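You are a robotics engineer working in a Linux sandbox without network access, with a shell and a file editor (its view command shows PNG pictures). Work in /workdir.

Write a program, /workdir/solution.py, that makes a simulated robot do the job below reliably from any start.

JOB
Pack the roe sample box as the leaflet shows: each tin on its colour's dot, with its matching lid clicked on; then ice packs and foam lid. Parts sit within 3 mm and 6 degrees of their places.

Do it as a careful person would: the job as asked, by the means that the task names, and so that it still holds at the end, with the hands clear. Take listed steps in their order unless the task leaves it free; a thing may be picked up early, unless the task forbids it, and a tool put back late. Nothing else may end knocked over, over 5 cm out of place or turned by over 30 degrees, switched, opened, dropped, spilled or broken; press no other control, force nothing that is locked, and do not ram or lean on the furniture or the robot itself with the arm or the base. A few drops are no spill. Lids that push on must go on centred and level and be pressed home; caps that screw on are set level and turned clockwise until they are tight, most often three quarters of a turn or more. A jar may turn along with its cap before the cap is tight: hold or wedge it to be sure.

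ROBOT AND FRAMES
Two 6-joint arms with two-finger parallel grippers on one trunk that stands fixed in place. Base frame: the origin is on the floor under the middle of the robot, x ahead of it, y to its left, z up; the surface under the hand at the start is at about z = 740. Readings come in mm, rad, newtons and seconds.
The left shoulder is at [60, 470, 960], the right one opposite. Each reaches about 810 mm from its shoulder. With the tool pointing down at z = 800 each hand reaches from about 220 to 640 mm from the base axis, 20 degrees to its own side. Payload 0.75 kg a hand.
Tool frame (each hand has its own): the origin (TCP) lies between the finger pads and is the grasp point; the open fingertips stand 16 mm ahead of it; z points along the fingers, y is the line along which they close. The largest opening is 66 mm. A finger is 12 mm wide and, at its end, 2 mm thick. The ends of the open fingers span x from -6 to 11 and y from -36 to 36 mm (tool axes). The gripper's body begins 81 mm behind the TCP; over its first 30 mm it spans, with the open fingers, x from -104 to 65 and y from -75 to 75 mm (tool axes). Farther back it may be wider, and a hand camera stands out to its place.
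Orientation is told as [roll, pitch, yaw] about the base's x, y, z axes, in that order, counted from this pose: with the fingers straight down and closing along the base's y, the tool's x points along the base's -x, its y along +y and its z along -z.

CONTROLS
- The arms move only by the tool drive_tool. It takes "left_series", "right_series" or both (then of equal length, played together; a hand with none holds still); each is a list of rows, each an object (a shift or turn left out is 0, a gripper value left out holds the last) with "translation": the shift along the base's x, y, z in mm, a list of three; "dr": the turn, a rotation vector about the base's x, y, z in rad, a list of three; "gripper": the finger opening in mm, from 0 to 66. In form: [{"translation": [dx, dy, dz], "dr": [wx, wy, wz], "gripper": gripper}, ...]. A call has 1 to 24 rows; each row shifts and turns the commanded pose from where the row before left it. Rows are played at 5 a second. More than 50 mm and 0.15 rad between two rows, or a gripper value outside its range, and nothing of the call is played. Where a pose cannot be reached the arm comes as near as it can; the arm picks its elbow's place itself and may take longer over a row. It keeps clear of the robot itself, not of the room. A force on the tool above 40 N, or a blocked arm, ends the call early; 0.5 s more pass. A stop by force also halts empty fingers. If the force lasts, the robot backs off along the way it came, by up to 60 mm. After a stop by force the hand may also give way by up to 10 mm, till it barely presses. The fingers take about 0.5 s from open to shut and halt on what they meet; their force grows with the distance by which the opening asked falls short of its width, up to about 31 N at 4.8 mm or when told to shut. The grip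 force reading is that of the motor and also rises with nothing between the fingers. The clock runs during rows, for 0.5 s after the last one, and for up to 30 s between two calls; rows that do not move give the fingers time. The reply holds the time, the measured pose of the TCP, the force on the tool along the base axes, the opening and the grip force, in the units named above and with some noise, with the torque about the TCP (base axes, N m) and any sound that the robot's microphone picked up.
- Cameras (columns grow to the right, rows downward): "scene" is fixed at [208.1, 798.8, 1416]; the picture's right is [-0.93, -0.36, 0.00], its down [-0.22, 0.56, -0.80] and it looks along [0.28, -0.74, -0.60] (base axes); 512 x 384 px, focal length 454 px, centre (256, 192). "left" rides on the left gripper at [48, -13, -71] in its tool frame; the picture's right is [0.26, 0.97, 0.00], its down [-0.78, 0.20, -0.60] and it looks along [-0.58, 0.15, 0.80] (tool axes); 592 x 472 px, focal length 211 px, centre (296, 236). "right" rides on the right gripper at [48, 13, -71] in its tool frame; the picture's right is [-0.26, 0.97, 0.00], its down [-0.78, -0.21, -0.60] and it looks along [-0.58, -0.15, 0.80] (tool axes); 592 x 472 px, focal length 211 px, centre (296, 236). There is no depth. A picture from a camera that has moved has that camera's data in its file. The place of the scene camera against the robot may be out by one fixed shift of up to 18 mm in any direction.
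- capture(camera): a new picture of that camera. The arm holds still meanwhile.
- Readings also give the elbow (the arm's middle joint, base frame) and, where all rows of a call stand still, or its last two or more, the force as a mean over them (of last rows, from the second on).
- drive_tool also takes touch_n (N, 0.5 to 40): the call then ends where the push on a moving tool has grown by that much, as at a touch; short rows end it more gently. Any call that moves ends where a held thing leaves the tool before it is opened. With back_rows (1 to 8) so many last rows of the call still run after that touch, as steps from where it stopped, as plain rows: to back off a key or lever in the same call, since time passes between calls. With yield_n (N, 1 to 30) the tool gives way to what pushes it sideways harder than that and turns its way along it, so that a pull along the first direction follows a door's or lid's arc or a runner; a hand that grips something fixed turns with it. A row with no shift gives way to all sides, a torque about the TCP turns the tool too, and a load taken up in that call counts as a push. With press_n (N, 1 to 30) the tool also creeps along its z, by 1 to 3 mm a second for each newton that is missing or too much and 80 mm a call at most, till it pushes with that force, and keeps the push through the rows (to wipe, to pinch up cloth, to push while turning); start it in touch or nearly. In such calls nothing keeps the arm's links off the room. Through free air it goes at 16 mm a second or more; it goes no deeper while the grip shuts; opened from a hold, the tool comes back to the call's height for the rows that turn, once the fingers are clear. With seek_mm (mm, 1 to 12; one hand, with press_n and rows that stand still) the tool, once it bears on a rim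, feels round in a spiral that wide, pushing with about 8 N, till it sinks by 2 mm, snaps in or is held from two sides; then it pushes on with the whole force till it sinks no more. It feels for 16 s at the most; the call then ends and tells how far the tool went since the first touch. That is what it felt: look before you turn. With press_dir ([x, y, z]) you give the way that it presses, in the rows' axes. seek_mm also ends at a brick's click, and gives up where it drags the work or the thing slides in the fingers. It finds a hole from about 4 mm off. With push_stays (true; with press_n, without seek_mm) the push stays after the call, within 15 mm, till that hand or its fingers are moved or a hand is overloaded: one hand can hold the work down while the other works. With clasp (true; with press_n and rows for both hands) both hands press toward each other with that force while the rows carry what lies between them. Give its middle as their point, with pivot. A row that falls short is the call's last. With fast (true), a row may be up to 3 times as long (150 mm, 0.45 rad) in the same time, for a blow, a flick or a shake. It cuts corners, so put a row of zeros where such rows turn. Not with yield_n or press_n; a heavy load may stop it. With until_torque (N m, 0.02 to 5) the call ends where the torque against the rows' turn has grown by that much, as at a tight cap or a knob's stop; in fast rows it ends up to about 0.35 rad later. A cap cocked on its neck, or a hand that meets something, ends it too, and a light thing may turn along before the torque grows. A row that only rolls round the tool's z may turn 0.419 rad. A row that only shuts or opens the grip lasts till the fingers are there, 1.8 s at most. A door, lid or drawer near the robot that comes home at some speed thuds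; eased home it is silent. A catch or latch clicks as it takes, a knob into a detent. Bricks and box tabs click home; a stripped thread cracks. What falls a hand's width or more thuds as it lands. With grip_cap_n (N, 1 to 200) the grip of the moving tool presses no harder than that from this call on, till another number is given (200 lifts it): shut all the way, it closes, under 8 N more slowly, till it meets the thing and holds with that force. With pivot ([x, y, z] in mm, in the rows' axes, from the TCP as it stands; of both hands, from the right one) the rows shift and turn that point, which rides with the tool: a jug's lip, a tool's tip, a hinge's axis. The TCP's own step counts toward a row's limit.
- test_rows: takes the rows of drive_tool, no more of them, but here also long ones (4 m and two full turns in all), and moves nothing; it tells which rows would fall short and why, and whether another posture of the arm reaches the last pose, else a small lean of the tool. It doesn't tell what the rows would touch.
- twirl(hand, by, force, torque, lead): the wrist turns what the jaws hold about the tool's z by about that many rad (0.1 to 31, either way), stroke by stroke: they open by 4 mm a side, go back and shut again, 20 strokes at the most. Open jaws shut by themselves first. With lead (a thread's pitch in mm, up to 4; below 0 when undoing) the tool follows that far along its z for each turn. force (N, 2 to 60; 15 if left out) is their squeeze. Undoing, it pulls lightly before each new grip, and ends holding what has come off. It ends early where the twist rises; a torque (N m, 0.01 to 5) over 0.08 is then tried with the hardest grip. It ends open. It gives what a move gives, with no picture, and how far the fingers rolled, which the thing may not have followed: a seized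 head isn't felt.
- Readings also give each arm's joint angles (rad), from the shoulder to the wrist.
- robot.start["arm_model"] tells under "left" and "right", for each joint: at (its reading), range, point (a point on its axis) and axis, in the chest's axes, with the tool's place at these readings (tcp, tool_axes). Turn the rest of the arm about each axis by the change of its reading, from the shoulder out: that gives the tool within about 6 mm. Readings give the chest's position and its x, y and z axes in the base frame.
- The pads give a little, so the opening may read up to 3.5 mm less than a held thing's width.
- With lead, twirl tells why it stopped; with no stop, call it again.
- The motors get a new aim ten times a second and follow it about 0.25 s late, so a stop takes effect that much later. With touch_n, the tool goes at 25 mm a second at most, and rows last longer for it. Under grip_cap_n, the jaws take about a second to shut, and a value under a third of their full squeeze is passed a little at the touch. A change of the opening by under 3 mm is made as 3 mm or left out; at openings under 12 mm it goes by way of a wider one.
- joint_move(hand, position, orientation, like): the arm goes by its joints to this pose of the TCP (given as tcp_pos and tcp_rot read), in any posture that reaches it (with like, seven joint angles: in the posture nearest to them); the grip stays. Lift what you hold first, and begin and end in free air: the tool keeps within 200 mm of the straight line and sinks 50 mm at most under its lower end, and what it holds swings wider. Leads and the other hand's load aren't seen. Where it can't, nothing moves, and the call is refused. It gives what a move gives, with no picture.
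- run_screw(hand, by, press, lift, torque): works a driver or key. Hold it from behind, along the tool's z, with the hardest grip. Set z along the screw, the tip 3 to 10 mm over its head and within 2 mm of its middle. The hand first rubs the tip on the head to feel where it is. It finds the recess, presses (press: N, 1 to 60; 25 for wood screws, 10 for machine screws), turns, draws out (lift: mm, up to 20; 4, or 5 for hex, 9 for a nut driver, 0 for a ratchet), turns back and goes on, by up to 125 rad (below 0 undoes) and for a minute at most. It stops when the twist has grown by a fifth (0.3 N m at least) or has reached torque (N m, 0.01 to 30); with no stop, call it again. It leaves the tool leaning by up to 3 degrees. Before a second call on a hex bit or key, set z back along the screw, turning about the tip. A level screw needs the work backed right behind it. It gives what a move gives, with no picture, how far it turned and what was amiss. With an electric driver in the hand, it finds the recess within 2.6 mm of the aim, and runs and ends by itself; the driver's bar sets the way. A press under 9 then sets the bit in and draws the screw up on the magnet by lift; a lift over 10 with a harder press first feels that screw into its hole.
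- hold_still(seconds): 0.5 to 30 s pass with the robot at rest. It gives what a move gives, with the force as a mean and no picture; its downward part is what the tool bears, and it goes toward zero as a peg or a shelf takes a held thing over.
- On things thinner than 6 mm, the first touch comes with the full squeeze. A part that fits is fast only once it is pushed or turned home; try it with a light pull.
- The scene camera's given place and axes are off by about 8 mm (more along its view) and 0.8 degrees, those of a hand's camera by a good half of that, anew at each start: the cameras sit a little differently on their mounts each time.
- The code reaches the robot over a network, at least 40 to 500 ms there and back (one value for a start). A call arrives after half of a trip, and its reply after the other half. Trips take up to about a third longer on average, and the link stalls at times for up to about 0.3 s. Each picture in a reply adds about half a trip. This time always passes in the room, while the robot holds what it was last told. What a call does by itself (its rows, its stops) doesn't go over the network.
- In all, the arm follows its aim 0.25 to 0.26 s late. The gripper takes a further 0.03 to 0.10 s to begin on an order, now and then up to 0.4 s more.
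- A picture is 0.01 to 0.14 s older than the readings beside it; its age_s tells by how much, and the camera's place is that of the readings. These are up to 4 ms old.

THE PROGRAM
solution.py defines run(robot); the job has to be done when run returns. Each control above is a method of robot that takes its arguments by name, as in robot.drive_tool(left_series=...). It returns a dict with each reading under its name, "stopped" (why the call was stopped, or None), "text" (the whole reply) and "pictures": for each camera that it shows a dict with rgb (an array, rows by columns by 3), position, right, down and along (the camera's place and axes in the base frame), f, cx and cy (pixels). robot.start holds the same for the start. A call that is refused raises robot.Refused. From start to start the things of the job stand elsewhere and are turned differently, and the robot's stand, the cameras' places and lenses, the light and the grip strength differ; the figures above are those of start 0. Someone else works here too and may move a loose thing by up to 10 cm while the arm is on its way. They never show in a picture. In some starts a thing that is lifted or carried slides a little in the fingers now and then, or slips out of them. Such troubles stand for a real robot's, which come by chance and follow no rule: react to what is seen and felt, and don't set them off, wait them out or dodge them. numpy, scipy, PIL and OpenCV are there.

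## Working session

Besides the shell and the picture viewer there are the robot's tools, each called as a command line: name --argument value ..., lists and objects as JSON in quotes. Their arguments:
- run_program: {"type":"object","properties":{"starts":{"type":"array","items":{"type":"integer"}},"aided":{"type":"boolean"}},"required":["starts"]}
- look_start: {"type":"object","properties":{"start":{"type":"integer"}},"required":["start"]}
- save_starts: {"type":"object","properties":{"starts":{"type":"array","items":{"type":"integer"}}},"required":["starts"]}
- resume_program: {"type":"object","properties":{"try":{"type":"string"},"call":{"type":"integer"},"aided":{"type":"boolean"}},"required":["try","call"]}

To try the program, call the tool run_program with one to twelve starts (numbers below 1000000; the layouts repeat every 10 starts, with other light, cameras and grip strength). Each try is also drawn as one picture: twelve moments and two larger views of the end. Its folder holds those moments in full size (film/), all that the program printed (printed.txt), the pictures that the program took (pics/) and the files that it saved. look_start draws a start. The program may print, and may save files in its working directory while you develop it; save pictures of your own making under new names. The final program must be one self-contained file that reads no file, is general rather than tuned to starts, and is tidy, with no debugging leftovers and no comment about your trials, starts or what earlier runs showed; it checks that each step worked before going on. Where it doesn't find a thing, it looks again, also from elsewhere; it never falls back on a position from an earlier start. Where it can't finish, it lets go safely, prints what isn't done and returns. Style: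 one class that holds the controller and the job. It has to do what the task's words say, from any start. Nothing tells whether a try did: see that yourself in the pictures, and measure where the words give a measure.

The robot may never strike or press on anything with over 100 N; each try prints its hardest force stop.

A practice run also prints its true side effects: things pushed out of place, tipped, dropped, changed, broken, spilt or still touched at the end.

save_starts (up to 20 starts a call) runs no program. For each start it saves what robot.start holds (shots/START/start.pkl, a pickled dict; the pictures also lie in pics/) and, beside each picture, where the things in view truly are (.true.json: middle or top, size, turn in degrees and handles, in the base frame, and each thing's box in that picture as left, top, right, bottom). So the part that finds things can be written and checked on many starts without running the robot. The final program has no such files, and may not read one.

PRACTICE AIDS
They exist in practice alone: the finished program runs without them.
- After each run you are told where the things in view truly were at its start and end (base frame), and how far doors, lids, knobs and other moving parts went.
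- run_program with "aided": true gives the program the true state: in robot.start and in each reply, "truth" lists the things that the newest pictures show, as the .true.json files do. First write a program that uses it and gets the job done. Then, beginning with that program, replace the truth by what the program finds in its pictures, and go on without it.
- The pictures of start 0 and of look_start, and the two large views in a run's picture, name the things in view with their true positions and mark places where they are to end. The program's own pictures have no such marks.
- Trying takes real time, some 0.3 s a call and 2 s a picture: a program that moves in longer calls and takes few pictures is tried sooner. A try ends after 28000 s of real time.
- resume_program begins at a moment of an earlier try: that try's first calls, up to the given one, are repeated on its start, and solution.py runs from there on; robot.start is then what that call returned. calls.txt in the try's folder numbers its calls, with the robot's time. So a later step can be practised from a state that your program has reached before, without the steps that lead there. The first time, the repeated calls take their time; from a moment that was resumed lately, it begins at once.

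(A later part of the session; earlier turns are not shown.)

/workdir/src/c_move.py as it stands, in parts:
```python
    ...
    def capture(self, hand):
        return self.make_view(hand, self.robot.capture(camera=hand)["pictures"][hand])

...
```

```bash
cd /workdir && cat src/f_job.py; cat x4.py dev.py
```

```text
    # ------------------------------------------------------------------ taking and placing

    def look_round(self, point):
        """Take stock of the table round a point."""
        hand = min(HANDS, key=lambda one: abs(np.linalg.norm(point[:2] - self.shoulder[one][:2]) - 450))
        for twist in (0.9, 0.0, -0.9):
            tool = self.viewpoint(hand, point, 230, twist)
            if tool is not None:
                self.travel(hand, tool)
                self.take_stock(self.look(hand))

    def choose_thing(self):
        """Of the things that are due, the one that is easiest to pack, and how to take it. While there is none, look again."""
        due = self.due()
        for shift in (None, 1.0, -1.0):
            if shift:
                self.survey(shift)
            seating = {colour: self.seating(colour) for colour in {step.colour for step in due}}
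            ways = [(self.choose_grasp(thing.kind, thing.pose, self.obstacles(thing), seating[thing.colour]), thing)
                    for thing in self.things if thing.kind == due[0].kind and thing.colour in seating]
            if ways and min(grasp.cost for grasp, _ in ways) < np.inf:
                return min(ways, key=lambda way: way[0].cost)
        raise LookupError("none was found within reach")

    def pick(self):
        """Take the next thing from the table, looking again on the way down."""
        grasp, thing = self.choose_thing()
        hand, place, kind, colour = grasp.hand, grasp.place, thing.kind, thing.colour
        _, width, opening = GRASP[kind]
        self.travel(hand, raised(place @ grasp.hold, 75))
        self.grip(hand, WIDE)
        for search, height in ((12, 45), (5, 22), (4, 0)):
            view = self.look(hand)
            self.take_stock(view)
            fit = self.sight_thing(view, kind, place, self.cover_up(view, [("box", self.box_pose())]), search)
            if not fit.sound or fit.colour != colour:
                self.things = [other for other in self.things if other is not thing]
                self.look_round(place[:3, 3])
                raise RuntimeError("it was not where it had been seen")
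            place = thing.pose = upright(self.learn(view, fit), TABLE)
            if np.isinf(self.rate(hand, place[None], grasp.hold[None], opening, self.obstacles(thing))):
                raise RuntimeError("something is in the way")
            if height == 0 and opening < WIDE:
                self.grip(hand, opening)
            goal = raised(place @ grasp.hold, height)
            if self.glide(hand, goal, stride=8, rest=1) or self.tool(hand)[2, 3] > goal[2, 3] + 10:
                raise RuntimeError("the fingers met something")
        if not self.settle(hand, place @ grasp.hold, across=2.5, height=1.5, angle=0.05, tries=2):
            raise RuntimeError("the fingers did not get round it")
        self.grip(hand, 0)
        if not width - 4 < self.opening[hand] < width + 1:
            self.grip(hand, opening)
            raise RuntimeError("the grip missed")
        self.things = [other for other in self.things if other is not thing]
        self.bare |= self.footprint(kind, place, 4)
        sits = inverse(self.tool(hand)) @ place
        pitch = np.arctan2(sits[0, 2], -sits[2, 2])
        self.held = Record(hand=hand, kind=kind, colour=colour,
                           pose=pose(sits[:3, 3] * [1, 0, 1], turn("y", -pitch) @ TOOL_DOWN[:3, :3]))

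    def carrying(self):
        """The true pose of the held thing."""
        return self.tool(self.held.hand) @ self.held.pose

    def sink(self, goal):
        """Lower the held thing to a pose; gives how far above it something stopped it."""
        self.creep(self.held.hand, between(self.carrying(), goal)[:3])
        return self.carrying()[2, 3] - goal[2, 3]

    def let_go(self, opening):
        """Open the fingers and draw them off upward. Gives the pose in which the thing was left."""
        hand, place = self.held.hand, self.carrying()
        self.grip(hand, opening)
        self.held = None
        self.glide(hand, raised(self.tool(hand), 45), stride=8, rest=1)
        return place

    def set_down(self):
        """Stand the held thing on the table, where it can be taken in a better way."""
        held, place = self.held, self.choose_spot()
        if place is None:
            raise LookupError("there is no room to change the grip")
        self.travel(held.hand, raised(place @ inverse(held.pose), 70))
        view = self.look(held.hand)
        self.sight_held(view)
        self.take_stock(view)
        self.glide(held.hand, raised(place @ inverse(held.pose), 12), stride=8, rest=1)
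        if not any(self.sink(raised(place, height)) > 3 for height in (4, -1, -5, -9, -13)):
            self.bare &= ~self.footprint(held.kind, place, 40)
            raise RuntimeError("the table was not felt")
        place = upright(self.let_go(GRASP[held.kind][2]), TABLE)
        self.bare &= ~self.footprint(held.kind, place)
        self.things.append(Record(kind=held.kind, colour=held.colour, pose=place, weight=0.05, doubt=0.0,
                                  votes=Counter({(held.kind, held.colour): 0.1})))

    def align(self):
        """Measure the held thing against the box, in one picture."""
        view = self.look(self.held.hand)
        if not self.sight_held(view):
            raise RuntimeError("it does not show in the fingers")
        return self.sight_box(view)

    def insert(self, step, seat):
        """Lower the held thing into its seat, given in the box's frame. Gives whether it went in.

        The way down is a slope on which no joint turns back, so that friction doesn't spoil the last small steps.
        """
        hand, place = self.held.hand, self.box_pose() @ seat
        axes = turn("z", self.bearing(hand, place[:3, 3]))
        wrist, forearm = self.links(hand, self.joints_for(hand, place @ inverse(self.held.pose)))[4]
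        by_shoulder, by_elbow = (-arm[2] / np.hypot(*arm[:2]) for arm in (wrist - self.shoulder[hand], forearm[:, 0]))
        side = np.copysign(0.3, axes[:, 1] @ (self.box_pose() - place)[:3, 3])
        slope = axes @ [min(0.7 * by_shoulder + 0.3 * by_elbow, 0.3), side, 0]

        def level(height):
            return pose(slope * max(height - 1, 0) + [0, 0, step.gate + height]) @ self.box_pose() @ seat

        self.travel(hand, level(48) @ inverse(self.held.pose))
        self.align()
        self.glide(hand, level(29) @ inverse(self.held.pose), stride=6, rest=1)
        self.align()
        for height in (22, 16, 11):
            self.sink(level(height))
        self.align()
        for height in (7, 4, 1):
            self.sink(level(height))
        self.align()
        self.loosen_box()
        return all(any(self.sink(level(height)) < 3.5 for _ in range(2)) for height in (-7, -step.gate - 0.5))

    def press(self, hand, step):
        """Press a lid home with the closed fingertips, straight down on its middle. Gives whether it clicked."""
        self.grip(hand, 0)
        tool, top = self.tool(hand), carry(self.box_pose() @ step.seat, [0, 0, SIZE["lid"][2] + 1])
        tips = carry(tool, [[-4.8, 0, TIP], [4.8, 0, TIP]])
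        tip = tips.mean(0) if abs(tool[2, 0]) < 0.1 else tips[tips[:, 2].argmin()]
        goal = pose(top - tip) @ tool
        self.glide(hand, raised(goal, 12), stride=8, rest=1)
        self.glide(hand, raised(goal, -2), stride=5, rest=1)
        way, pushed, clicked = self.push_direction(hand), 0.0, False
        for force in (12, 18, 23, 27, 30, 33, 36):
            more = np.clip(force - self.reply[hand + "_wrist_force"][2], 0, 8)
            stop = self.creep(hand, way * more)
            pushed, clicked = 0.0 if stop else pushed + more, "snap" in self.reply["text"]
            if clicked or stop:
                break
        self.creep(hand, -way * pushed)
        self.loosen_box()
        self.glide(hand, raised(goal, 35), stride=8, rest=1)
        return clicked

    def put_in(self):
        """Seat the held thing and check it, or set it down for a new grip."""
        hand, ways = self.held.hand, []
        for step in self.due():
            if step.colour == self.held.colour:
                places, costs = self.rate_seat(hand, step, inverse(self.held.pose)[None])
                ways.append((costs.min(), step, places[costs.argmin()]))
        cost, step, place = min(ways, key=lambda way: way[0])
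        if cost > RELAY_COST + 3:
            return self.set_down()
        if not self.insert(step, inverse(self.box_pose()) @ place):
            self.align()
            raise RuntimeError("it did not go in")
        self.let_go(GRASP[step.kind][1] + step.let_go)
        view = self.look(hand)
        step.found = step.seat
        self.sight_box(view)
        found = self.sight_seated(view, step)
        if step.kind == "lid":
            if found is None or distance(found, step.seat) > 3 or lean(found) > 0.1:
                raise LookupError("not seated")
            if not self.press(hand, step):
                raise LookupError("no click")

    # ------------------------------------------------------------------ the job

    def list_steps(self):
        """What goes where, in the leaflet's order."""
        seats = [(kind, self.dots[pocket], pose([*pocket, SEAT[kind][0]])) for kind in ROUND for pocket in POCKETS]
        seats += [("pack", None, pose([x, 0, SEAT["pack"][0]], turn("z", np.pi / 2))) for x in SLOTS]
        seats += [("cover", None, pose([0, 0, SEAT["cover"][0]]))]
        self.steps = [Record(kind=kind, colour=colour, seat=seat, gate=SEAT[kind][1], let_go=SEAT[kind][2], found=None)
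                      for kind, colour, seat in seats]

    def recover(self, trouble):
        """After a mishap: see whether the thing is still in the fingers."""
        if self.held and self.opening[self.held.hand] < GRASP[self.held.kind][1] - 6:
            place, self.held = self.carrying(), None
            self.look_round(upright(place, TABLE)[:3, 3])

    def work(self):
        self.survey()
        self.list_steps()
        for _ in range(30):
            try:
                if self.held is None:
                    self.pick()
                self.put_in()
            except RuntimeError as trouble:
                self.recover(trouble)
            if not self.due():
                break
        for hand in set(HANDS) - self.parked:
            self.park(hand)
def instrument(p,r):
    D=[1,1,1,57.3,57.3,57.3];stack=[]
    def wrapm(name,pre=None,post=None):
        f=getattr(p,name)
        def g(*a,**k):
            if pre: log(r.n,name,pre(*a,**k))
            try: o=f(*a,**k)
            except Exception as e:
                if pre: log(r.n,name,'RAISED',repr(e))
                raise
            if post:
                s=post(o,*a,**k)
                if s is not None: log(r.n,' ',name,s)
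            return o
        setattr(p,name,g)
    def F(h): return 'F%s op%.1f %s %s'%(np.array(p.reply[h+'_wrist_force']).round(),p.opening[h],(p.reply['stopped'] or '')[:90],' '.join(l for l in p.reply['text'].split('\n') if 'heard' in l.lower()))
    def truth_rel(kind,at):
        T=r.last.get('truth')
        if not T: return ''
        T=T['things'] if isinstance(T,dict) else T
        B=[t for t in T if 'sample' in t['name']]
        if not B: return ''
        c=np.array(B[0]['centre'][:2]+[740.]);e=at-p.box_pose()[:3,3]+[0,0,SIZE[kind][2]/2 if kind!='cover' else 22]
        C=[t for t in T if {'tin':'roe tin','lid':'tin lid','pack':'pack','cover':'box lid'}[kind] in t['name']]
        if not C: return ''
        m=min(C,key=lambda t:np.linalg.norm(t['centre']-c-e));return 'est-true %s'%(e-(m['centre']-c)).round(1)
    last={}
    FF=open('fits.pkl','wb')
    def fitpost(o,view,kind,*a,**k):
        if kind!='fingers': pickle.dump((r.n,kind,{a:getattr(view,a) for a in ('hand','camera','f','centre','opening','read')},{a:b for a,b in vars(o).items()},p.mount,p.balance),FF);FF.flush()
        if kind not in last or o.count>last[kind].count: last[kind]=o
    def q(kind):
        o=last.pop(kind,None);return '-' if o is None else '%.2f/%d'%(o.share,o.count)
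    wrapm('fit',post=fitpost);wrapm('look',post=lambda o,*a:last.clear())
    cur={}
    def inspre(step,seat): cur['step']=step;return '%s %s %s'%(step.kind,step.seat[:2,3],p.held.hand)
    def alignpost(o):
        c=p.carrying();s=p.box_pose()@cur['step'].seat;h=p.held.hand;ax=turn('z',p.bearing(h,c[:3,3]))
        return '%s box %s held %s rel(rad,tan,z) %s lean %.1f yaw %.1f inhand %s %s'%(o,q('box'),q(p.held.kind),((c-s)[:3,3]@ax).round(1),np.degrees(lean(c)),np.degrees(wrap(heading(c)-heading(s),np.pi)),p.held.pose[:3,3].round(1),truth_rel(p.held.kind,c[:3,3]))
    wrapm('insert',inspre,lambda o,*a:o);wrapm('align',post=alignpost)
    wrapm('sink',post=lambda o,g:'%s %s'%((between(g,p.carrying())*D).round(1),F(p.held.hand)))
    wrapm('choose_thing',post=lambda o:'%s %s %s %s cost %.1f tilt %.0f'%(o[1].kind,o[1].colour,o[1].pose[:2,3].round(),o[0].hand,o[0].cost,np.degrees(np.arccos(-o[0].hold[2,2]*.999999))))
    wrapm('pick',lambda:'',lambda o:'held %s op %.1f'%(p.held.pose[:3,3].round(1),p.opening[p.held.hand]))
    wrapm('learn',post=lambda o,v,f:'%s %.2f/%d/%.2f sur %.1f step %s'%(f.kind,f.share,f.count,f.shown,f.surprise,(f.step*D).round(1)) if hasattr(f,'kind') else None)
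    wrapm('settle',post=lambda o,h,g,**k:'%s %s'%(o,(between(g,p.tool(h))*D).round(1)))
    wrapm('set_down',lambda:'');wrapm('choose_spot',post=lambda o:None if o is None else o[:2,3])
    wrapm('press',lambda h,s:cur.update(press=1) or '',lambda o,*a:cur.update(press=0) or o)
    wrapm('creep',post=lambda o,h,*a,**k:'%s %s'%(((p.tool(h)[:3,3]-(p.box_pose()@cur['step'].seat)[:3,3])).round(1),F(h)) if cur.get('press') else None)
    wrapm('sight_seated',post=lambda o,v,s:'box %s top %s %s %s'%(q('box'),q(s.kind+' top'),None if o is None else (between(s.seat,o)*D).round(1),'' if o is None else truth_rel(s.kind,(p.box_pose()@o)[:3,3])))
    wrapm('recover',lambda t:repr(t));wrapm('look_round',lambda x:x);wrapm('survey',lambda *a:a)
    wrapm('play',post=lambda o,h,*a,**k:F(h) if o or 'heard' in p.reply['text'] else None)
def run(robot):
    import traceback
    r=Tap(robot);p=Packer(r);instrument(p,r)
    try: p.work()
    except Exception as e: log(traceback.format_exc());print(r.n,repr(e))
    print(r.n,'done',sum(s.found is not None for s in p.steps))
import pickle,time,copy
np.set_printoptions(suppress=True,linewidth=200,precision=2)
class Tap:
    def __init__(s,robot): s.r=robot;s.start=robot.start;s.Refused=robot.Refused;s.n=0;s.f=open('calls.pkl','wb');pickle.dump(s.start,s.f);s.last=s.start
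    def __getattr__(s,name):
        def call(**k):
            rep=getattr(s.r,name)(**k);s.n+=1;s.last=rep
            slim={a:b for a,b in rep.items() if a!='pictures'};slim['pictures']={c:{a:(cv2.imencode('.png',b)[1] if a=='rgb' else b) for a,b in p.items()} for c,p in rep.get('pictures',{}).items()}
            pickle.dump((name,k,slim),s.f);s.f.flush();return rep
        return call
LOG=open('log.txt','w')
def log(*a): print(*a,file=LOG,flush=True)
def hold_pose(at,yaw,tilt):
    R=turn('z',yaw)@turn('y',-tilt)@TOOL_DOWN[:3,:3]
    return pose(np.array(at,float)-TIP*R[:,2],R)
def up(p,z): return nudge(p,np.array([0,0,z,0,0,0.]))
```

```bash
cd /workdir && cat ed.py rec.py u2.py u4.py build.py; ls runs; ls runs/012_start8; df -h . | tail -1
```

```text
def sub(f,*pairs):
    f=f if '/' in f or f.endswith('.py') and not f[1]=='_' else '/workdir/src/'+f;s=open(f).read()
    for a,b in pairs:
        assert s.count(a)==1,(f,s.count(a),a);s=s.replace(a,b)
    open(f,'w').write(s)
def between(f,a,b,new):
    f=f if '/' in f or f.endswith('.py') and not f[1]=='_' else '/workdir/src/'+f;s=open(f).read()
    i=s.index(a);j=s.index(b,i+1) if b else len(s);open(f,'w').write(s[:i]+new+s[j:])
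import pickle,sys,cv2,numpy as np,glob
from mont import mont
def load(d):
    d=glob.glob('/workdir/runs/%s*'%d)[0] if not d.startswith('/') else d
    f=open(d+'/calls.pkl','rb');out=[('start',{},pickle.load(f))]
    while True:
        try: n,k,r=pickle.load(f)
        except Exception: return out
        for p in r['pictures'].values(): p['rgb']=cv2.imdecode(p['rgb'],1)
        out.append((n,k,r))
if __name__=='__main__':
    C=load(sys.argv[1]);ims=[]
    for n in map(int,sys.argv[4:]):
        while C[n][0]!='capture': n-=1
        im=np.ascontiguousarray(list(C[n][2]['pictures'].values())[0]['rgb'][:340,60:520,::-1] if sys.argv[3][0]=='c' else list(C[n][2]['pictures'].values())[0]['rgb'][...,::-1]);cv2.putText(im,str(n),(4,20),0,.7,(255,0,255),2);ims.append(im)
    mont(ims,int(sys.argv[2]),'/workdir/v/a.png',float(sys.argv[3].lstrip('c')))
from t5 import *
from rec import load
class Run:
    def __init__(s,d):
        s.C=load(d)
        try: s.fits,s.mount,s.balance=pickle.load(open('/workdir/v/fits_%s.pkl'%d,'rb'))
        except FileNotFoundError:
            f=open(glob.glob('/workdir/runs/%s*'%d)[0]+'/fits.pkl','rb');s.fits=[]
            while True:
                try: e=pickle.load(f)
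                except Exception: break
                s.fits.append(e[:4]);s.mount,s.balance=e[4:6]
        s.p=Packer(Record(start=s.C[0][2]));s.p.mount=s.mount;s.p.balance=s.balance
    def get(s,n,kind):
        F=[f for f in s.fits if f[0]==n and f[1]==kind];f=max(F,key=lambda f:f[3]['count'])
        v=Record(**f[2]);v.rgb=s.C[n][2]['pictures'][v.hand]['rgb'].astype(np.float32)*s.balance[v.hand];return v,Record(**f[3])
def draw(view,o,size=150,scale=4,dots=True):
    im=np.clip(view.rgb[...,::-1],0,255).astype(np.uint8)
    c=(o.pixels.min(0)+o.pixels.max(0))/2
    x0,y0=(c-size/2).astype(int);M=np.array([[scale,0,-scale*x0+(scale-1)/2],[0,scale,-scale*y0+(scale-1)/2]],float)
    im=cv2.warpAffine(im,M,(int(size*scale),)*2,flags=cv2.INTER_CUBIC)
    if dots:
      for p,k in zip(o.pixels,o.good): cv2.circle(im,tuple((M@np.r_[p,1]).round().astype(int).tolist()),1,(0,255,0) if k else (0,0,255),-1)
    return im
from u2 import *
import re
def cases(d):
    R=Run(d);out=[]
    for l in open('runs/%s/log.txt'%d):
        m=re.match(r'(\d+)\s+(align|sight_seated|learn)',l)
        if not m: continue
        n=int(m[1]);T=R.C[n][2].get('truth')
        if m[2]=='learn':
            kind=l.split()[2];F=[f for f in R.fits if f[0]==n and f[1]==kind];f=F[-1];v,_=R.get(n,kind);out.append((R,n,'table',kind,v,Record(**f[3]),None,None));continue
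        kinds={f[1] for f in R.fits if f[0]==n}-{'box'};kind=kinds.pop();v,o=R.get(n,kind);bv,b=R.get(n,'box')
        o=Record(**[f for f in R.fits if f[0]==n and f[1]==kind][0][3]) if m[2]=='align' else o
        box=v.camera@inverse(bv.camera)@b.pose;B=[t for t in T if 'sample' in t['name']][0];k=kind.split()[0]
        c=box[:3,3];Rb=box[:3,:3]@turn('z',-heading(box))
        C=[t for t in T if {'tin':'roe tin','lid':'tin lid','pack':'pack','cover':'box lid'}[k] in t['name']]
        P=[(c+Rb@(np.array(t['centre'])-(B['centre'][:2]+[740])-[0,0,t['size'][2]/2]),t['name'][0]) for t in C];t=min(P,key=lambda q:np.linalg.norm(q[0]-o.pose[:3,3]))
        out.append((R,n,'hand' if m[2]=='align' else 'seat',kind,v,o,t[0],t[1]))
    return out
def ev(CS,show=None):
    from collections import defaultdict
    A=defaultdict(list);RS=defaultdict(list);ims=[]
    for R,n,where,kind,v,o,true,col in CS:
        g=nudge(o.pose,-o.step);f=R.p.fit(v,kind,g,o.prior,(4,2,1.5,1.5),o.pose)
        if f.count==0: continue
        if col is None: col=(R.p.colour_of(v,kind,f.pose,R.p.cover_up(v)) or '?')[0] if kind in ROUND else '-'
        ray=f.pose[:3,3]+[0,0,20]-v.camera[:3,3];D=np.linalg.norm(ray);ray/=D
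        e=(f.pose[:3,3]-true) if true is not None else f.step[:3]*np.nan
        A[kind,where,col].append([f.share,e@ray,np.linalg.norm(e-(e@ray)*ray),np.degrees(lean(f.pose))])
        for key in {(round(z,1),int(k)) for z,k in f.edges[:,[2,6]] if not 2<z<SIZE[kind.split()[0]][2]-1.5}:
            m=(abs(f.edges[:,2]-key[0])<.06)&(f.edges[:,6]==key[1]);RS[kind,where,col,key].append((np.nanmedian(f.res[m])*D/v.f,f.good[m].mean()))
        if show and (R.C[n] is not None) and show(n,where,kind,col,f): ims.append(draw(v,f,150,2.8))
    for k in sorted(A):
        a=np.array(A[k]);print(k,len(a),'share %.2f min %.2f depth %.1f+-%.1f lat %.1f lean %.1f'%(a[:,0].mean(),a[:,0].min(),a[:,1].mean(),a[:,1].std(),a[:,2].mean(),a[:,3].mean()),' '.join('%s:%.2f/%.2f'%(q[3],*np.nanmean(RS[q],0)) for q in sorted(RS) if q[:3]==k))
    if ims: mont(ims[:6],3,'v/a.png')
if __name__=='__main__':
    import warnings;warnings.simplefilter('ignore')
    ev(sum((cases(d) for d in sys.argv[1:]),[]))
import sys,glob
def source(): return ''.join(open(f).read() for f in sorted(glob.glob('/workdir/src/*.py')))
if __name__=='__main__':
    open('/workdir/solution.py','w').write(source()+''.join('\n\n'+open(f).read() for f in sys.argv[1:]))
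002_start4
003_start0
004_start0
004_start10
005_start0
006_start0
006_start1
006_start16
006_start17
006_start18
006_start19
006_start2
006_start3
006_start4
006_start5
007_start3
008_start3
009_start3
009_start4
009_start5
009_start8
010_start4
010_start8
011_start4
011_start8
012_start4
012_start7
012_start8
calls.pkl
calls.txt
film
film.png
fits.pkl
log.txt
pics
printed.txt
solution.py
/dev/vda        252G  3.2G   78G   4% /
```

```bash
cd /workdir && cut -c1-190 runs/012_start4/log.txt | head -130
```

```text
0 survey ()
79 pick 
79   choose_thing tin yellow [282.  14.] right cost 1.5 tilt 5
84   learn tin 0.80/91/1.00 sur 3.0 step [ 0.5 -0.4  5.5  0.5 -0.  -0.7]
86   learn tin 0.80/90/1.00 sur 1.8 step [ 0.4  0.3  2.5  0.4 -0.1 -1.5]
88   learn tin 0.74/84/1.00 sur 1.5 step [ 0.2  0.8 -2.7  0.   0.1 -1. ]
89   settle True [ 0.9  1.4  0.8  0.5 -0.1  0. ]
90   pick held [ 3.  -0.  37.5] op 44.1
90 insert tin [70. 35.] right
93   align True box 0.99/378 held 0.85/81 rel(rad,tan,z) [ 8.6 13.8 62.8] lean 0.3 yaw -75.1 inhand [ 2.6 -0.3 39.1] est-true [-0.   0.4  0.8]
95   align True box 0.94/324 held 0.85/81 rel(rad,tan,z) [ 4.   9.4 41.3] lean 0.3 yaw -75.1 inhand [ 2.8 -0.4 38.6] est-true [-0.3  0.1  1.3]
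96   sink [ 1.   1.   0.5 -0.2 -0.3  0. ] F[3. 1. 4.] op44.1  
97   sink [-0.1 -0.4 -0.5 -0.2 -0.3 -0.1] F[2. 1. 3.] op44.1  
98   sink [-0.1  0.5  0.4 -0.2 -0.3 -0.1] F[2. 1. 5.] op44.1  
99   align True box 0.95/246 held 0.87/82 rel(rad,tan,z) [ 1.3  3.5 22.8] lean 0.2 yaw -75.1 inhand [ 2.9 -0.3 38.8] est-true [-0.6 -0.4  0.8]
100   sink [ 0.2 -0.2  0.8 -0.2 -0.  -0.1] F[3. 1. 3.] op44.1  
101   sink [ 0.7  0.4 -1.3 -0.2 -0.  -0.1] F[2. 0. 3.] op44.1  
102   sink [-1.4  0.2 -1.3 -0.3  0.2 -0.1] F[4. 1. 3.] op44.1  
103   align True box 0.95/193 held 0.88/83 rel(rad,tan,z) [-2.   0.3 11.5] lean 0.8 yaw -75.1 inhand [ 3.3 -0.4 38.5] est-true [-1.2 -0.2  1.5]
104   sink [-2.7 -1.1  0.1 -0.5  1.1 -0.1] F[-6.  0.  3.] op44.1  
105   sink [-0.9 -0.9  1.8 -0.4  1.1 -0.1] F[-12.  -2.   8.] op44.1  
105   insert True
108   sight_seated box 0.97/284 top 0.90/70 [-0.3 -0.6  1.9 -0.8  0.5 -0. ] est-true [-1.   0.1  1.9]
108 pick 
108   choose_thing tin orange [514. -77.] right cost 2.6 tilt 15
111   learn tin 0.63/73/1.00 sur 0.5 step [ 0.8 -1.2  0.2  0.2 -0.1  1.3]
113   learn tin 0.61/71/1.00 sur 1.1 step [ 0.4 -0.1 -0.5  0.3 -0.3 -1.6]
115   learn tin 0.63/73/1.00 sur 1.6 step [ 0.2  0.3 -0.6  0.4 -0.4 -0.1]
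118   settle False [-0.   0.1 -3.7  0.  -0.   0.3]
118 pick RAISED RuntimeError('the fingers did not get round it')
118 recover RuntimeError('the fingers did not get round it')
118 pick 
118   choose_thing tin orange [381.  82.] right cost 2.6 tilt 25
121   learn tin 0.65/76/1.00 sur 1.0 step [-0.7  0.5 -0.9  0.2 -0.3 -0.8]
123   learn tin 0.67/78/1.00 sur 1.6 step [ 0.4  0.4 -1.1  0.3 -0.5  1.5]
125   learn tin 0.64/75/1.00 sur 1.4 step [-0.  -0.1 -0.7  0.3 -0.4  1.3]
128   settle False [-0.5 -2.6 -3.9 -0.6  0.3 -0. ]
128 pick RAISED RuntimeError('the fingers did not get round it')
128 recover RuntimeError('the fingers did not get round it')
128 pick 
128   choose_thing tin orange [380.  83.] right cost 2.6 tilt 25
131   learn tin 0.69/81/1.00 sur 0.9 step [-0.1  0.  -0.7  0.3 -0.2 -0.2]
132 pick RAISED RuntimeError('the fingers met something')
132 recover RuntimeError('the fingers met something')
132 pick 
132   choose_thing tin orange [380.  83.] right cost 2.6 tilt 25
135   learn tin 0.71/83/1.00 sur 1.2 step [ 0.3  0.3 -0.6  0.3 -0.3  0.6]
136 pick RAISED RuntimeError('the fingers met something')
136 recover RuntimeError('the fingers met something')
136 pick 
136   choose_thing tin orange [380.  83.] right cost 2.6 tilt 25
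139   learn tin 0.72/84/1.00 sur 1.2 step [ 0.1 -0.1 -0.4  0.4 -0.2 -0.6]
141   learn tin 0.72/84/1.00 sur 1.5 step [-0.1  0.3 -0.6  0.4 -0.4  1.3]
143   learn tin 0.59/69/1.00 sur 0.8 step [-0.  -0.4 -0.6  0.2 -0.2  0.4]
144   settle True [ 0.1  0.2 -0.9 -0.1  0.2 -0.3]
145   pick held [10.2  0.  35. ] op 44.9
145 insert tin [-70.  35.] right
148   align True box 0.99/207 held 0.83/77 rel(rad,tan,z) [ 14.8 -13.4  63.7] lean 1.6 yaw -60.2 inhand [ 8.9  0.2 36.2] est-true [ 0.5  1.1 -0.3]
150   align True box 0.96/192 held 0.86/80 rel(rad,tan,z) [ 8.2 -8.9 39.8] lean 0.3 yaw -60.0 inhand [ 9.1 -0.1 35.9] est-true [ 0.6  0.4 -0.2]
151   sink [ 1.1  0.9  1.1 -0.1 -0.2 -0.2] F[2. 2. 4.] op44.9  
152   sink [-0.9 -0.4  0.2 -0.2 -0.1 -0.2] F[2. 1. 5.] op44.9  
153   sink [ 0.7  0.2 -0.5 -0.1 -0.2 -0.2] F[2. 0. 5.] op44.9  
154   align True box 0.83/156 held 0.88/81 rel(rad,tan,z) [ 2.7 -2.7 22.4] lean 0.1 yaw -60.1 inhand [ 9.3  0.2 35.7] est-true [-0.  -0.3  0.4]
155   sink [-0.1 -0.6  0.7 -0.2  0.1 -0.2] F[2. 1. 4.] op44.9  
156   sink [ 0.5  0.2 -0.2 -0.1  0.1 -0.2] F[2. 0. 4.] op44.9  
157   sink [-0.1 -0.3 -0.3 -0.1  0.  -0.3] F[ 2. -0.  4.] op44.9  
158   align True box 0.88/133 held 0.89/83 rel(rad,tan,z) [-1.3 -0.2 12.7] lean 1.8 yaw -60.1 inhand [ 9.7  0.2 35.3] est-true [-0.8  0.1  0.7]
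159   sink [-2.5 -1.2 -1.5 -1.4  1.9 -0.2] F[-5. -2.  2.] op44.9  
160   sink [-0.8 -0.6  1.6 -1.4  1.7 -0.2] F[-11.  -5.   7.] op44.9  
160   insert True
163   sight_seated box 0.94/169 top 0.87/68 [-0.5  0.8 -0.2 -0.2  0.4 -0. ] est-true [ 0.1 -0.6 -0.2]
163 pick 
163   choose_thing tin orange [515. -78.] right cost 2.7 tilt 15
166   learn tin 0.68/79/1.00 sur 1.0 step [-0.4  0.2  0.1  0.2 -0.3 -0. ]
168   learn tin 0.71/82/1.00 sur 1.2 step [-0.1  0.2 -0.2  0.3 -0.3  1.2]
170   learn tin 0.67/77/1.00 sur 1.4 step [ 0.4  0.2 -0.8  0.3 -0.4 -0.3]
171   settle True [-1.3  0.8  1.1  0.2  0.1  0.3]
172   pick held [ 6.8 -0.  37.7] op 44.7
172 insert tin [-70. -35.] right
175   align True box 0.94/387 held 0.86/80 rel(rad,tan,z) [ 11.7 -13.8  63.1] lean 1.6 yaw -74.7 inhand [ 5.7  0.2 37.9] est-true [ 0.2 -0.2  0.1]
177   align True box 0.93/295 held 0.81/75 rel(rad,tan,z) [ 6.4 -8.5 39.4] lean 0.2 yaw -75.4 inhand [ 5.9  0.2 38. ] est-true [-1.  -0.1  0.4]
178   sink [ 0.5  0.   0.8  0.   0.1 -0.4] F[2. 0. 4.] op44.7  
179   sink [-0.6  1.2  0.6  0.1  0.1 -0.4] F[2. 1. 4.] op44.7  
180   sink [ 0.4 -0.1 -0.7  0.1  0.1 -0.3] F[2. 1. 5.] op44.7  
181   align True box 0.89/237 held 0.80/76 rel(rad,tan,z) [ 2.5 -3.  21.6] lean 0.2 yaw -75.3 inhand [ 6.   0.2 37.9] est-true [-1.1 -0.2  0.6]
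182   sink [ 1.  -1.1  1.1  0.1  0.2 -0.4] F[2. 1. 4.] op44.7  
183   sink [-1.2  0.5 -0.2  0.1  0.2 -0.4] F[2. 1. 4.] op44.7  
184   sink [-0.3  0.1 -0.2  0.1  0.2 -0.4] F[2. 2. 3.] op44.7  
185   align True box 0.81/168 held 0.85/80 rel(rad,tan,z) [-0.6  0.3 12.4] lean 0.2 yaw -75.4 inhand [ 6.1  0.2 37.9] est-true [-0.5  0.1  0.4]
186   sink [-1.1 -0.2  0.  -0.   0.4 -0.4] F[-1. -1.  4.] op44.7  
187   sink [-0.3  0.2  1.4 -0.   0.3 -0.3] F[-7. -4.  9.] op44.7  
187   insert True
190   sight_seated box 0.86/262 top 0.90/70 [-0.8 -0.1  0.6 -0.9  0.8 -0. ] est-true [-0.8 -0.1  0.6]
190 pick 
190   choose_thing tin black [ 652. -255.] right cost 3.0 tilt 25
193 look_round [ 652.13 -254.98  740.  ]
199 pick RAISED RuntimeError('it was not where it had been seen')
199 recover RuntimeError('it was not where it had been seen')
199 pick 
199   choose_thing tin black [ 650. -256.] right cost 2.9 tilt 25
202 look_round [ 650.32 -256.43  740.  ]
208 pick RAISED RuntimeError('it was not where it had been seen')
208 recover RuntimeError('it was not where it had been seen')
208 pick 
208   choose_thing tin black [ 647. -254.] right cost 2.9 tilt 20
211   learn tin 0.75/88/1.00 sur 1.3 step [ 2.3 -1.2 -2.3  0.1  0.   0.3]
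213 look_round [ 649.27 -255.07  740.  ]
219 pick RAISED RuntimeError('it was not where it had been seen')
219 recover RuntimeError('it was not where it had been seen')
219 pick 
219   choose_thing tin black [ 650. -255.] right cost 2.9 tilt 25
222 look_round [ 650.28 -255.14  740.  ]
228 pick RAISED RuntimeError('it was not where it had been seen')
228 recover RuntimeError('it was not where it had been seen')
228 pick 
228   choose_thing tin black [ 647. -253.] right cost 3.0 tilt 20
231 look_round [ 647.03 -253.04  740.  ]
237 pick RAISED RuntimeError('it was not where it had been seen')
237 recover RuntimeError('it was not where it had been seen')
237 pick 
237   choose_thing tin black [ 650. -255.] right cost 2.9 tilt 25
240 look_round [ 650.28 -254.95  740.  ]
246 pick RAISED RuntimeError('it was not where it had been seen')
246 recover RuntimeError('it was not where it had been seen')
246 pick 
246   choose_thing tin black [ 647. -254.] right cost 3.0 tilt 20
249 look_round [ 647.07 -253.99  740.  ]
255 pick RAISED RuntimeError('it was not where it had been seen')
255 recover RuntimeError('it was not where it had been seen')
255 pick 
```

View /workdir/start0/pics/000_scene.png

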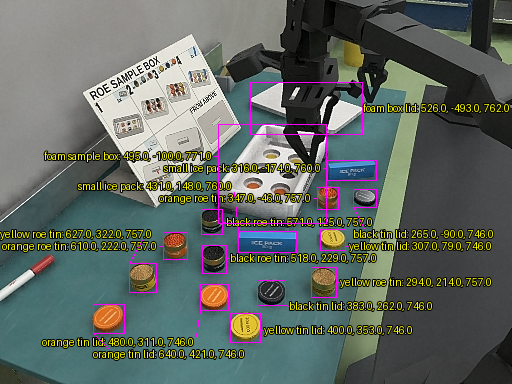

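View /workdir/v/a.png

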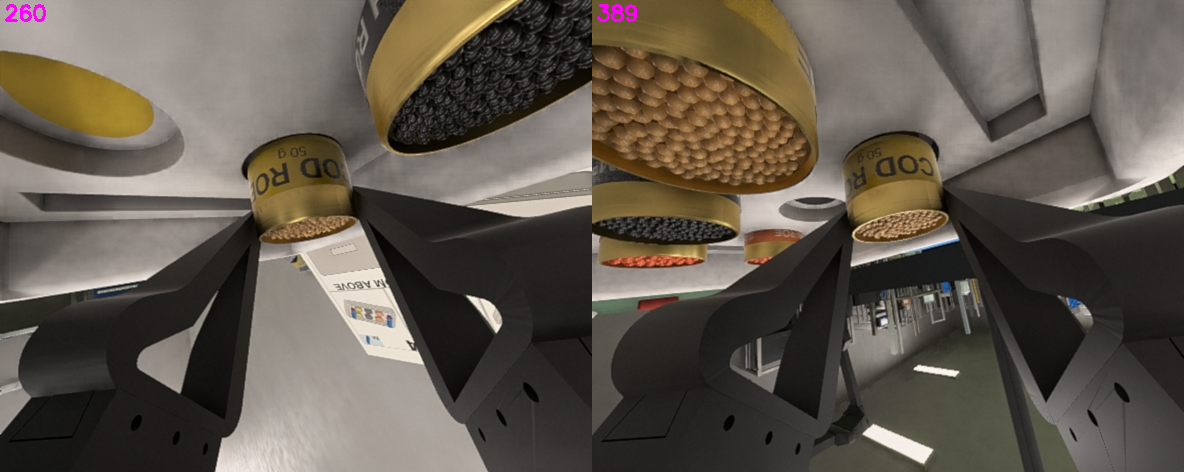

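```bash
cd /workdir && cut -c1-190 runs/012_start8/log.txt | awk '$1>=225 && $1<=400' | grep -v "learn\|pick $\|recover" | head -110
```

```text
226 pick RAISED RuntimeError('the fingers met something')
226   choose_thing tin yellow [430. 159.] right cost 9.9 tilt 45
230 pick RAISED RuntimeError('the fingers met something')
230   choose_thing tin yellow [430. 159.] right cost 9.8 tilt 45
234 pick RAISED RuntimeError('the fingers met something')
234   choose_thing tin yellow [430. 159.] right cost 9.6 tilt 45
243   settle True [-0.9  0.5 -0.3 -0.2  0.1 -0.1]
244   pick held [15.6 -0.  30.9] op 44.8
244 insert tin [70. 35.] right
247   align True box 0.90/200 held 0.82/79 rel(rad,tan,z) [10.3 14.7 61. ] lean 0.3 yaw 44.6 inhand [16.1  0.3 31.1] est-true [ 0.5 -0.  -0. ]
249   align True box 0.93/180 held 0.82/79 rel(rad,tan,z) [ 5.2 10.8 40. ] lean 0.5 yaw 44.9 inhand [17.2  0.1 29.6] est-true [-0.5  0.9  0. ]
250   sink [-0.1 -0.5  0.6  0.3 -0.2  0.2] F[4. 4. 3.] op44.8  
251   sink [-0.3  0.6  0.1  0.4 -0.3  0.2] F[2. 3. 4.] op44.8  
252   sink [ 0.2  0.3  0.3  0.4 -0.3  0.1] F[2. 4. 5.] op44.8  
253   align True box 0.89/141 held 0.80/77 rel(rad,tan,z) [ 2.6  2.9 23.5] lean 0.5 yaw 45.0 inhand [17.2  0.2 29.5] est-true [-0.3  0.9 -0.5]
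254   sink [-0.1  0.3  0.2  0.4 -0.2  0.1] F[2. 3. 4.] op44.8  
255   sink [-0.4  0.2  0.   0.4 -0.2  0.1] F[1. 3. 3.] op44.8  
256   sink [-0.2 -0.5  0.3  0.3 -0.1  0.1] F[1. 2. 3.] op44.8  
257   align True box 0.96/131 held 0.89/85 rel(rad,tan,z) [-0.2 -0.7 12.8] lean 0.5 yaw 45.0 inhand [17.3  0.3 29.4] est-true [-0.7  1.4 -0.2]
258   sink [ 1.  -0.4  6.1 -0.  -0.6  0.4] F[-8. -6. 10.] op44.8  
259   sink [ 1.6  0.4  5.1  0.1 -1.3  0.1] F[-7. -4. 14.] op44.8  
259   insert False
260   align True box 0.90/112 held 0.76/70 rel(rad,tan,z) [ 1.1 -0.  11.1] lean 3.1 yaw 44.8 inhand [17.4  0.2 28.8] est-true [-0.7  1.8  1.1]
260 insert tin [70. 35.] right
263   align True box 0.91/145 held 0.90/86 rel(rad,tan,z) [17.1 11.2 61.1] lean 0.6 yaw -89.7 inhand [16.1  0.  30.5] est-true [ 0.3 -0.   0.1]
265   align True box 0.89/132 held 0.92/88 rel(rad,tan,z) [ 9.7  8.3 45.8] lean 1.1 yaw -89.8 inhand [15.8  0.  31. ] est-true [ 0.8  0.5 -0.2]
266   sink [-0.4 -0.1  0.2  0.5 -0.8  0.4] F[-0.  2.  4.] op44.8  
267   sink [-0.5  0.3 -0.3  0.5 -0.7  0.3] F[1. 2. 4.] op44.8  
268   sink [-0.   0.4  0.8  0.5 -0.7  0.4] F[2. 2. 3.] op44.8  
269   align True box 0.76/95 held 0.91/87 rel(rad,tan,z) [ 3.8  3.1 23.9] lean 1.1 yaw -89.7 inhand [16.  -0.  30.8] est-true [ 0.8 -0.2 -0.1]
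270   sink [-1.   0.6 -0.5  0.6 -0.8  0.5] F[2. 4. 4.] op44.8  
271   sink [ 0.3 -0.8 -0.6  0.6 -0.8  0.4] F[3. 2. 3.] op44.8  
272   sink [-0.4 -0.2 -0.8  0.6 -0.8  0.4] F[2. 3. 4.] op44.8  
273   align True box 0.65/68 held 0.91/86 rel(rad,tan,z) [ 0.1 -0.6 12.1] lean 1.1 yaw -89.7 inhand [16.1 -0.  30.7] est-true [ 0.6 -0.3  0.1]
274   sink [-1.1 -0.9 -0.6  0.6 -0.6  0.3] F[-0.  1.  4.] op44.8  
275   sink [-1.8 -1.   0.5  0.6 -0.5  0.4] F[-4. -5.  7.] op44.8  
275   insert True
278   sight_seated box 0.79/85 top 0.92/72 [ 1.2  0.7 -0.7  0.4 -0.2  0. ] est-true [ 1.9 -1.  -0.7]
278   choose_thing tin yellow [531. 267.] left cost 13.1 tilt 15
287   settle True [-0.6  0.7  0.7  0.2 -0.1 -0. ]
289 pick RAISED RuntimeError('the grip missed')
289   choose_thing tin yellow [549. 274.] left cost 13.2 tilt 15
297   settle True [-0.5  0.2 -1.3 -0.   0.1 -0.2]
299 pick RAISED RuntimeError('the grip missed')
299   choose_thing tin yellow [548. 274.] left cost 13.2 tilt 15
302 look_round [548.35 274.32 740.  ]
308 pick RAISED RuntimeError('it was not where it had been seen')
308   choose_thing tin yellow [676. 304.] left cost 13.5 tilt 25
316   settle True [-0.1  0.2 -0.  -0.5  0.2  0.2]
317   pick held [ 9.2 -0.  35.5] op 44.6
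317 set_down 
317   choose_spot [430. 160.]
322   sink [-2.   2.8 -1.3  0.7  0.6  0.2] F[-6.  7.  5.] op44.6  
323   sink [ 1.7 -0.8  1.3  0.4  0.4  0.3] F[-7.  7.  6.] op44.6  
324   sink [ 3.5 -3.1  5.2 -0.2 -0.1  0.3] F[-4.  4. 10.] op44.6  
326   choose_thing tin yellow [434. 157.] left cost 12.8 tilt 15
336   settle True [ 1.8 -1.3  1.  -0.2 -0.4 -0. ]
337   pick held [ 8.1 -0.  37.7] op 44.3
337 set_down 
337   choose_spot [430. 160.]
341   sink [ 1.5  0.7  1.3 -0.6 -0.8 -0.3] F[ 2. -2.  4.] op44.3  
342   sink [ 0.4  0.9  1.  -0.6 -0.8 -0.3] F[ 2. -1.  7.] op44.3  
343   sink [ 2.  -0.7  4.8 -1.1 -1.2 -0.3] F[-1.  2. 13.] op44.3  
345   choose_thing tin yellow [432. 159.] right cost 12.5 tilt 45
355   settle True [-1.2 -0.7  1.3 -0.2  0.2  0. ]
356   pick held [16.5  0.  33.2] op 44.5
356 insert tin [ 70. -35.] right
360   align True box 0.97/187 held 0.81/78 rel(rad,tan,z) [ 5.1 14.5 56. ] lean 1.0 yaw 60.1 inhand [16.7  0.3 32.1] est-true [ 1.  -1.5  0. ]
362   align True box 0.94/177 held 0.82/79 rel(rad,tan,z) [ 5.7  8.3 45.6] lean 0.8 yaw 60.1 inhand [16.9  0.2 31.7] est-true [ 1.5 -1.   0.6]
363   sink [ 0.8 -0.3  1.2  0.4 -1.   0.3] F[5. 2. 4.] op44.5  
364   sink [-0.5 -1.2 -0.1  0.3 -0.9  0.4] F[3. 2. 4.] op44.5  
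365   sink [-2.2 -0.6 -2.1  0.1 -0.4  0.4] F[-13.  -6.   2.] op44.5  
366   align True box 0.84/122 held 0.93/90 rel(rad,tan,z) [-0.   4.7 21. ] lean 0.9 yaw 60.2 inhand [17.2  0.3 32.1] est-true [ 2.2 -1.3  0. ]
367   sink [ 0.2 -0.8 -1.7 -0.4 -0.9  0.3] F[-21.  -8.   3.] op44.5  
368   sink [ 0.  -0.1  1.3 -0.4 -0.9  0.4] F[-16.  -6.   2.] op44.5  
369   sink [-0.3  0.1  0.7 -0.4 -0.9  0.6] F[-8. -3.  3.] op44.5  
370   align True box 0.75/100 held 0.95/92 rel(rad,tan,z) [ 0.6  1.3 14. ] lean 1.0 yaw 60.5 inhand [17.2  0.2 32.2] est-true [ 1.7 -1.6 -0. ]
371   sink [ 1.  -0.2  5.5  0.2 -1.2  0.8] F[-20.  -9.  11.] op44.5  
372   sink [ 1.6  0.   5.2  0.5 -1.5  0.9] F[ 2. -1. 12.] op44.5  
372   insert False
373   align True box 0.96/99 held 0.80/76 rel(rad,tan,z) [ 1.7 -0.1 11.2] lean 2.3 yaw 60.8 inhand [17.   0.3 32.1] est-true [ 1.7 -1.2  0.2]
373 insert tin [ 70. -35.] right
376   align True box 0.99/194 held 0.83/80 rel(rad,tan,z) [ 6.9 14.3 63.1] lean 1.3 yaw 59.7 inhand [15.5  0.2 32.9] est-true [ 0.8 -0.6  0.1]
378   align True box 0.94/178 held 0.75/72 rel(rad,tan,z) [ 6.2  8.6 46. ] lean 0.7 yaw 60.0 inhand [15.5  0.1 32.7] est-true [ 0.8 -0.4  1. ]
379   sink [-0.5 -1.8 -0.4  0.5 -0.1  0.2] F[1. 1. 3.] op44.5  
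380   sink [-1.3 -1.6 -0.9  0.3  0.3  0.3] F[-10.  -4.   2.] op44.5  
381   sink [-2.3 -0.4 -1.3  0.2  0.6  0.2] F[-20.  -8.   3.] op44.5  
382   align True box 0.84/123 held 0.89/86 rel(rad,tan,z) [ 0.1  4.7 21.2] lean 0.6 yaw 60.1 inhand [15.9  0.  33.3] est-true [ 1.4 -0.3  0.2]
383   sink [ 0.3 -1.4 -0.5 -0.6 -0.7 -0. ] F[-20.  -9.   3.] op44.5  
384   sink [-0.2 -0.5 -0.4 -0.6 -0.4  0.1] F[-20.  -9.   4.] op44.5  
385   sink [-0.   0.5  1.6 -0.5 -0.6  0.2] F[-12.  -5.   3.] op44.5  
386   align True box 0.78/104 held 0.96/93 rel(rad,tan,z) [ 1.1  1.2 14.5] lean 0.8 yaw 60.1 inhand [16.   0.1 33.4] est-true [ 1.3 -1.4  0.5]
387   sink [ 1.4  0.4  5.5  0.2 -1.1  0.6] F[12.  3. 12.] op44.5  
388   sink [ 2.5  0.6  4.8  0.5 -1.4  0.5] F[12.  2. 14.] op44.5  
388   insert False
389   align True box 0.88/98 held 0.76/71 rel(rad,tan,z) [ 1.8 -0.1 11.3] lean 2.2 yaw 60.3 inhand [15.6  0.1 33.2] est-true [ 1.8 -1.2  1.3]
389 insert tin [ 70. -35.] right
393   align True box 0.88/215 held 0.90/86 rel(rad,tan,z) [17.8 12.7 60. ] lean 0.2 yaw 89.4 inhand [14.8 -0.  34.2] est-true [-0.6 -0.1 -0. ]
395   align True box 0.89/158 held 0.83/80 rel(rad,tan,z) [10.  9. 43.] lean 0.3 yaw -89.8 inhand [14.7 -0.2 34.2] est-true [-0.4  0.1 -0. ]
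396   sink [-2.3 -1.  -0.8 -0.4  0.1  0.3] F[2. 3. 3.] op44.5  
397   sink [-0.4 -0.3 -0.8 -0.5  0.2  0.2] F[-1.  0.  4.] op44.5  
398   sink [ 0.2  1.5  1.5 -0.4  0.1  0.3] F[1. 3. 3.] op44.5  
399   align True box 0.81/75 held 0.75/72 rel(rad,tan,z) [ 4.6  3.2 23.9] lean 0.4 yaw -89.8 inhand [14.8 -0.2 34.2] est-true [-0.   0.1 -0.1]
400   sink [-0.8 -0.2  0.7 -0.4  0.1  0.4] F[1. 1. 4.] op44.5  
```

```bash
cd /workdir && grep -l "seek_mm\|press_n" *.py runs/*/solution.py 2>/dev/null; sed -n '256,262p;370,374p' runs/012_start8/calls.txt | cut -c1-200; cat > solution.py <<'E'
import numpy as np
def rel(rep):
    T=rep.get('truth');T=T['things'] if isinstance(T,dict) else T
    B=[t for t in T if 'sample' in t['name']][0];p=np.array(rep['right_tcp_pos'])
    m=min([t for t in T if 'roe tin' in t['name']],key=lambda t:np.linalg.norm(t['centre']-p))
    return np.round(np.array(m['centre'])-B['centre'],1),B['centre'],B.get('turn'),m
def run(robot):
    r=robot.capture(camera='right');print(rel(r),r['right_tcp_pos'],r['right_wrist_force'])
    r=robot.drive_tool(right_series=[{}]*3,press_n=6,seek_mm=4,press_dir=[0,0,-1]);print(r['text'][:900])
    r=robot.capture(camera='right');print(rel(r),r['right_tcp_pos'],r['right_wrist_force'])
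E
```

```text
x1.py
runs/007_start3/solution.py
256 387.7 s drive_tool
257 387.9 s capture
258 389.0 s drive_tool
259 390.1 s drive_tool
260 390.3 s capture
261 393.7 s drive_tool
262 394.8 s drive_tool
370 550.7 s capture
371 551.9 s drive_tool
372 552.8 s drive_tool
373 553.0 s capture
374 555.2 s drive_tool
```

resume_program --try "012_start8" --call 371 --aided true

```text
start 8: the program crashed; ended at 552 s after 1 calls; force stops 0; side effects: rb tin4 is still touched; picture: runs/013_start8/film.png
truly, at the start (base frame, mm): orange roe tin middle [649.0, 222.0, 757.0], turned 165.0 degrees; orange roe tin middle [421.0, 380.0, 757.0], turned -79.0 degrees; black roe tin middle [771.0, 311.0, 757.0], turned 139.0 degrees; black roe tin middle [516.0, 198.0, 757.0], turned -163.0 degrees; yellow roe tin middle [676.0, 299.0, 757.0], turned 73.0 degrees; yellow roe tin middle [373.0, 301.0, 757.0], turned -89.0 degrees; small ice pack middle [274.0, -95.0, 760.0], turned 88.0 degrees; small ice pack middle [367.0, -79.0, 760.0], turned 93.0 degrees; foam box lid middle [526.0, -467.0, 762.0], turned -84.0 degrees; orange tin lid middle [343.0, 142.0, 746.0], turned 123.0 degrees; orange tin lid middle [511.0, 116.0, 746.0], turned -59.0 degrees; black tin lid middle [295.0, 397.0, 746.0], turned 80.0 degrees; black tin lid middle [291.0, 31.0, 746.0], turned 47.0 degrees; yellow tin lid middle [294.0, 226.0, 746.0], turned -83.0 degrees; yellow tin lid middle [560.0, 276.0, 746.0], turned 179.0 degrees; foam sample box middle [495.0, -100.0, 771.0], turned -90.0 degrees
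truly, at the end (base frame, mm): orange roe tin middle [531.0, -32.0, 771.0], turned 135.0 degrees; orange roe tin middle [461.0, -32.0, 771.0], turned -138.0 degrees; black roe tin middle [771.0, 311.0, 757.0], turned 139.0 degrees; black roe tin middle [529.0, -102.0, 771.0], turned -180.0 degrees; yellow roe tin middle [459.0, -170.0, 782.0], turned 162.0 degrees; yellow roe tin middle [529.0, -172.0, 771.0], turned 175.0 degrees; small ice pack middle [274.0, -95.0, 760.0], turned 88.0 degrees; small ice pack middle [367.0, -79.0, 760.0], turned 93.0 degrees; foam box lid middle [526.0, -467.0, 762.0], turned -84.0 degrees; orange tin lid middle [343.0, 142.0, 746.0], turned 123.0 degrees; orange tin lid middle [511.0, 116.0, 746.0], turned -59.0 degrees; black tin lid middle [295.0, 397.0, 746.0], turned 80.0 degrees; black tin lid middle [291.0, 31.0, 746.0], turned 47.0 degrees; yellow tin lid middle [294.0, 226.0, 746.0], turned -83.0 degrees; yellow tin lid middle [560.0, 276.0, 746.0], turned 179.0 degrees; foam sample box middle [495.0, -102.0, 771.0], turned -90.0 degrees
Traceback (most recent call last):
  File "solution.py", line 8, in run
    r=robot.capture(camera='right');print(rel(r),r['right_tcp_pos'],r['right_wrist_force'])
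                                          ~~~^^^
  File "solution.py", line 4, in rel
    B=[t for t in T if 'sample' in t['name']][0];p=np.array(rep['right_tcp_pos'])
                                                            ~~~^^^^^^^^^^^^^^^^^
KeyError: 'right_tcp_pos'
```

```bash
cd /workdir && cat > solution.py <<'E'
import numpy as np
def rel(rep,p):
    T=rep.get('truth');T=T['things'] if isinstance(T,dict) else T
    B=[t for t in T if 'sample' in t['name']][0];p=np.array(p)
    m=min([t for t in T if 'roe tin' in t['name']],key=lambda t:np.linalg.norm(t['centre']-p))
    return np.round(np.array(m['centre'])-B['centre'],1),B['centre'],m
def run(robot):
    s=robot.start;r=robot.capture(camera='right');print(rel(r,s['right_tcp_pos']),s['right_tcp_pos'],s['right_wrist_force'])
    s=robot.drive_tool(right_series=[{}]*3,press_n=6,seek_mm=4,press_dir=[0,0,-1]);print([l for l in s['text'].split('\n') if not l.startswith(('left','chest','truth'))][:14])
    r=robot.capture(camera='right');print(rel(r,s['right_tcp_pos'])[:2])
E
```

```text
(no output)
```

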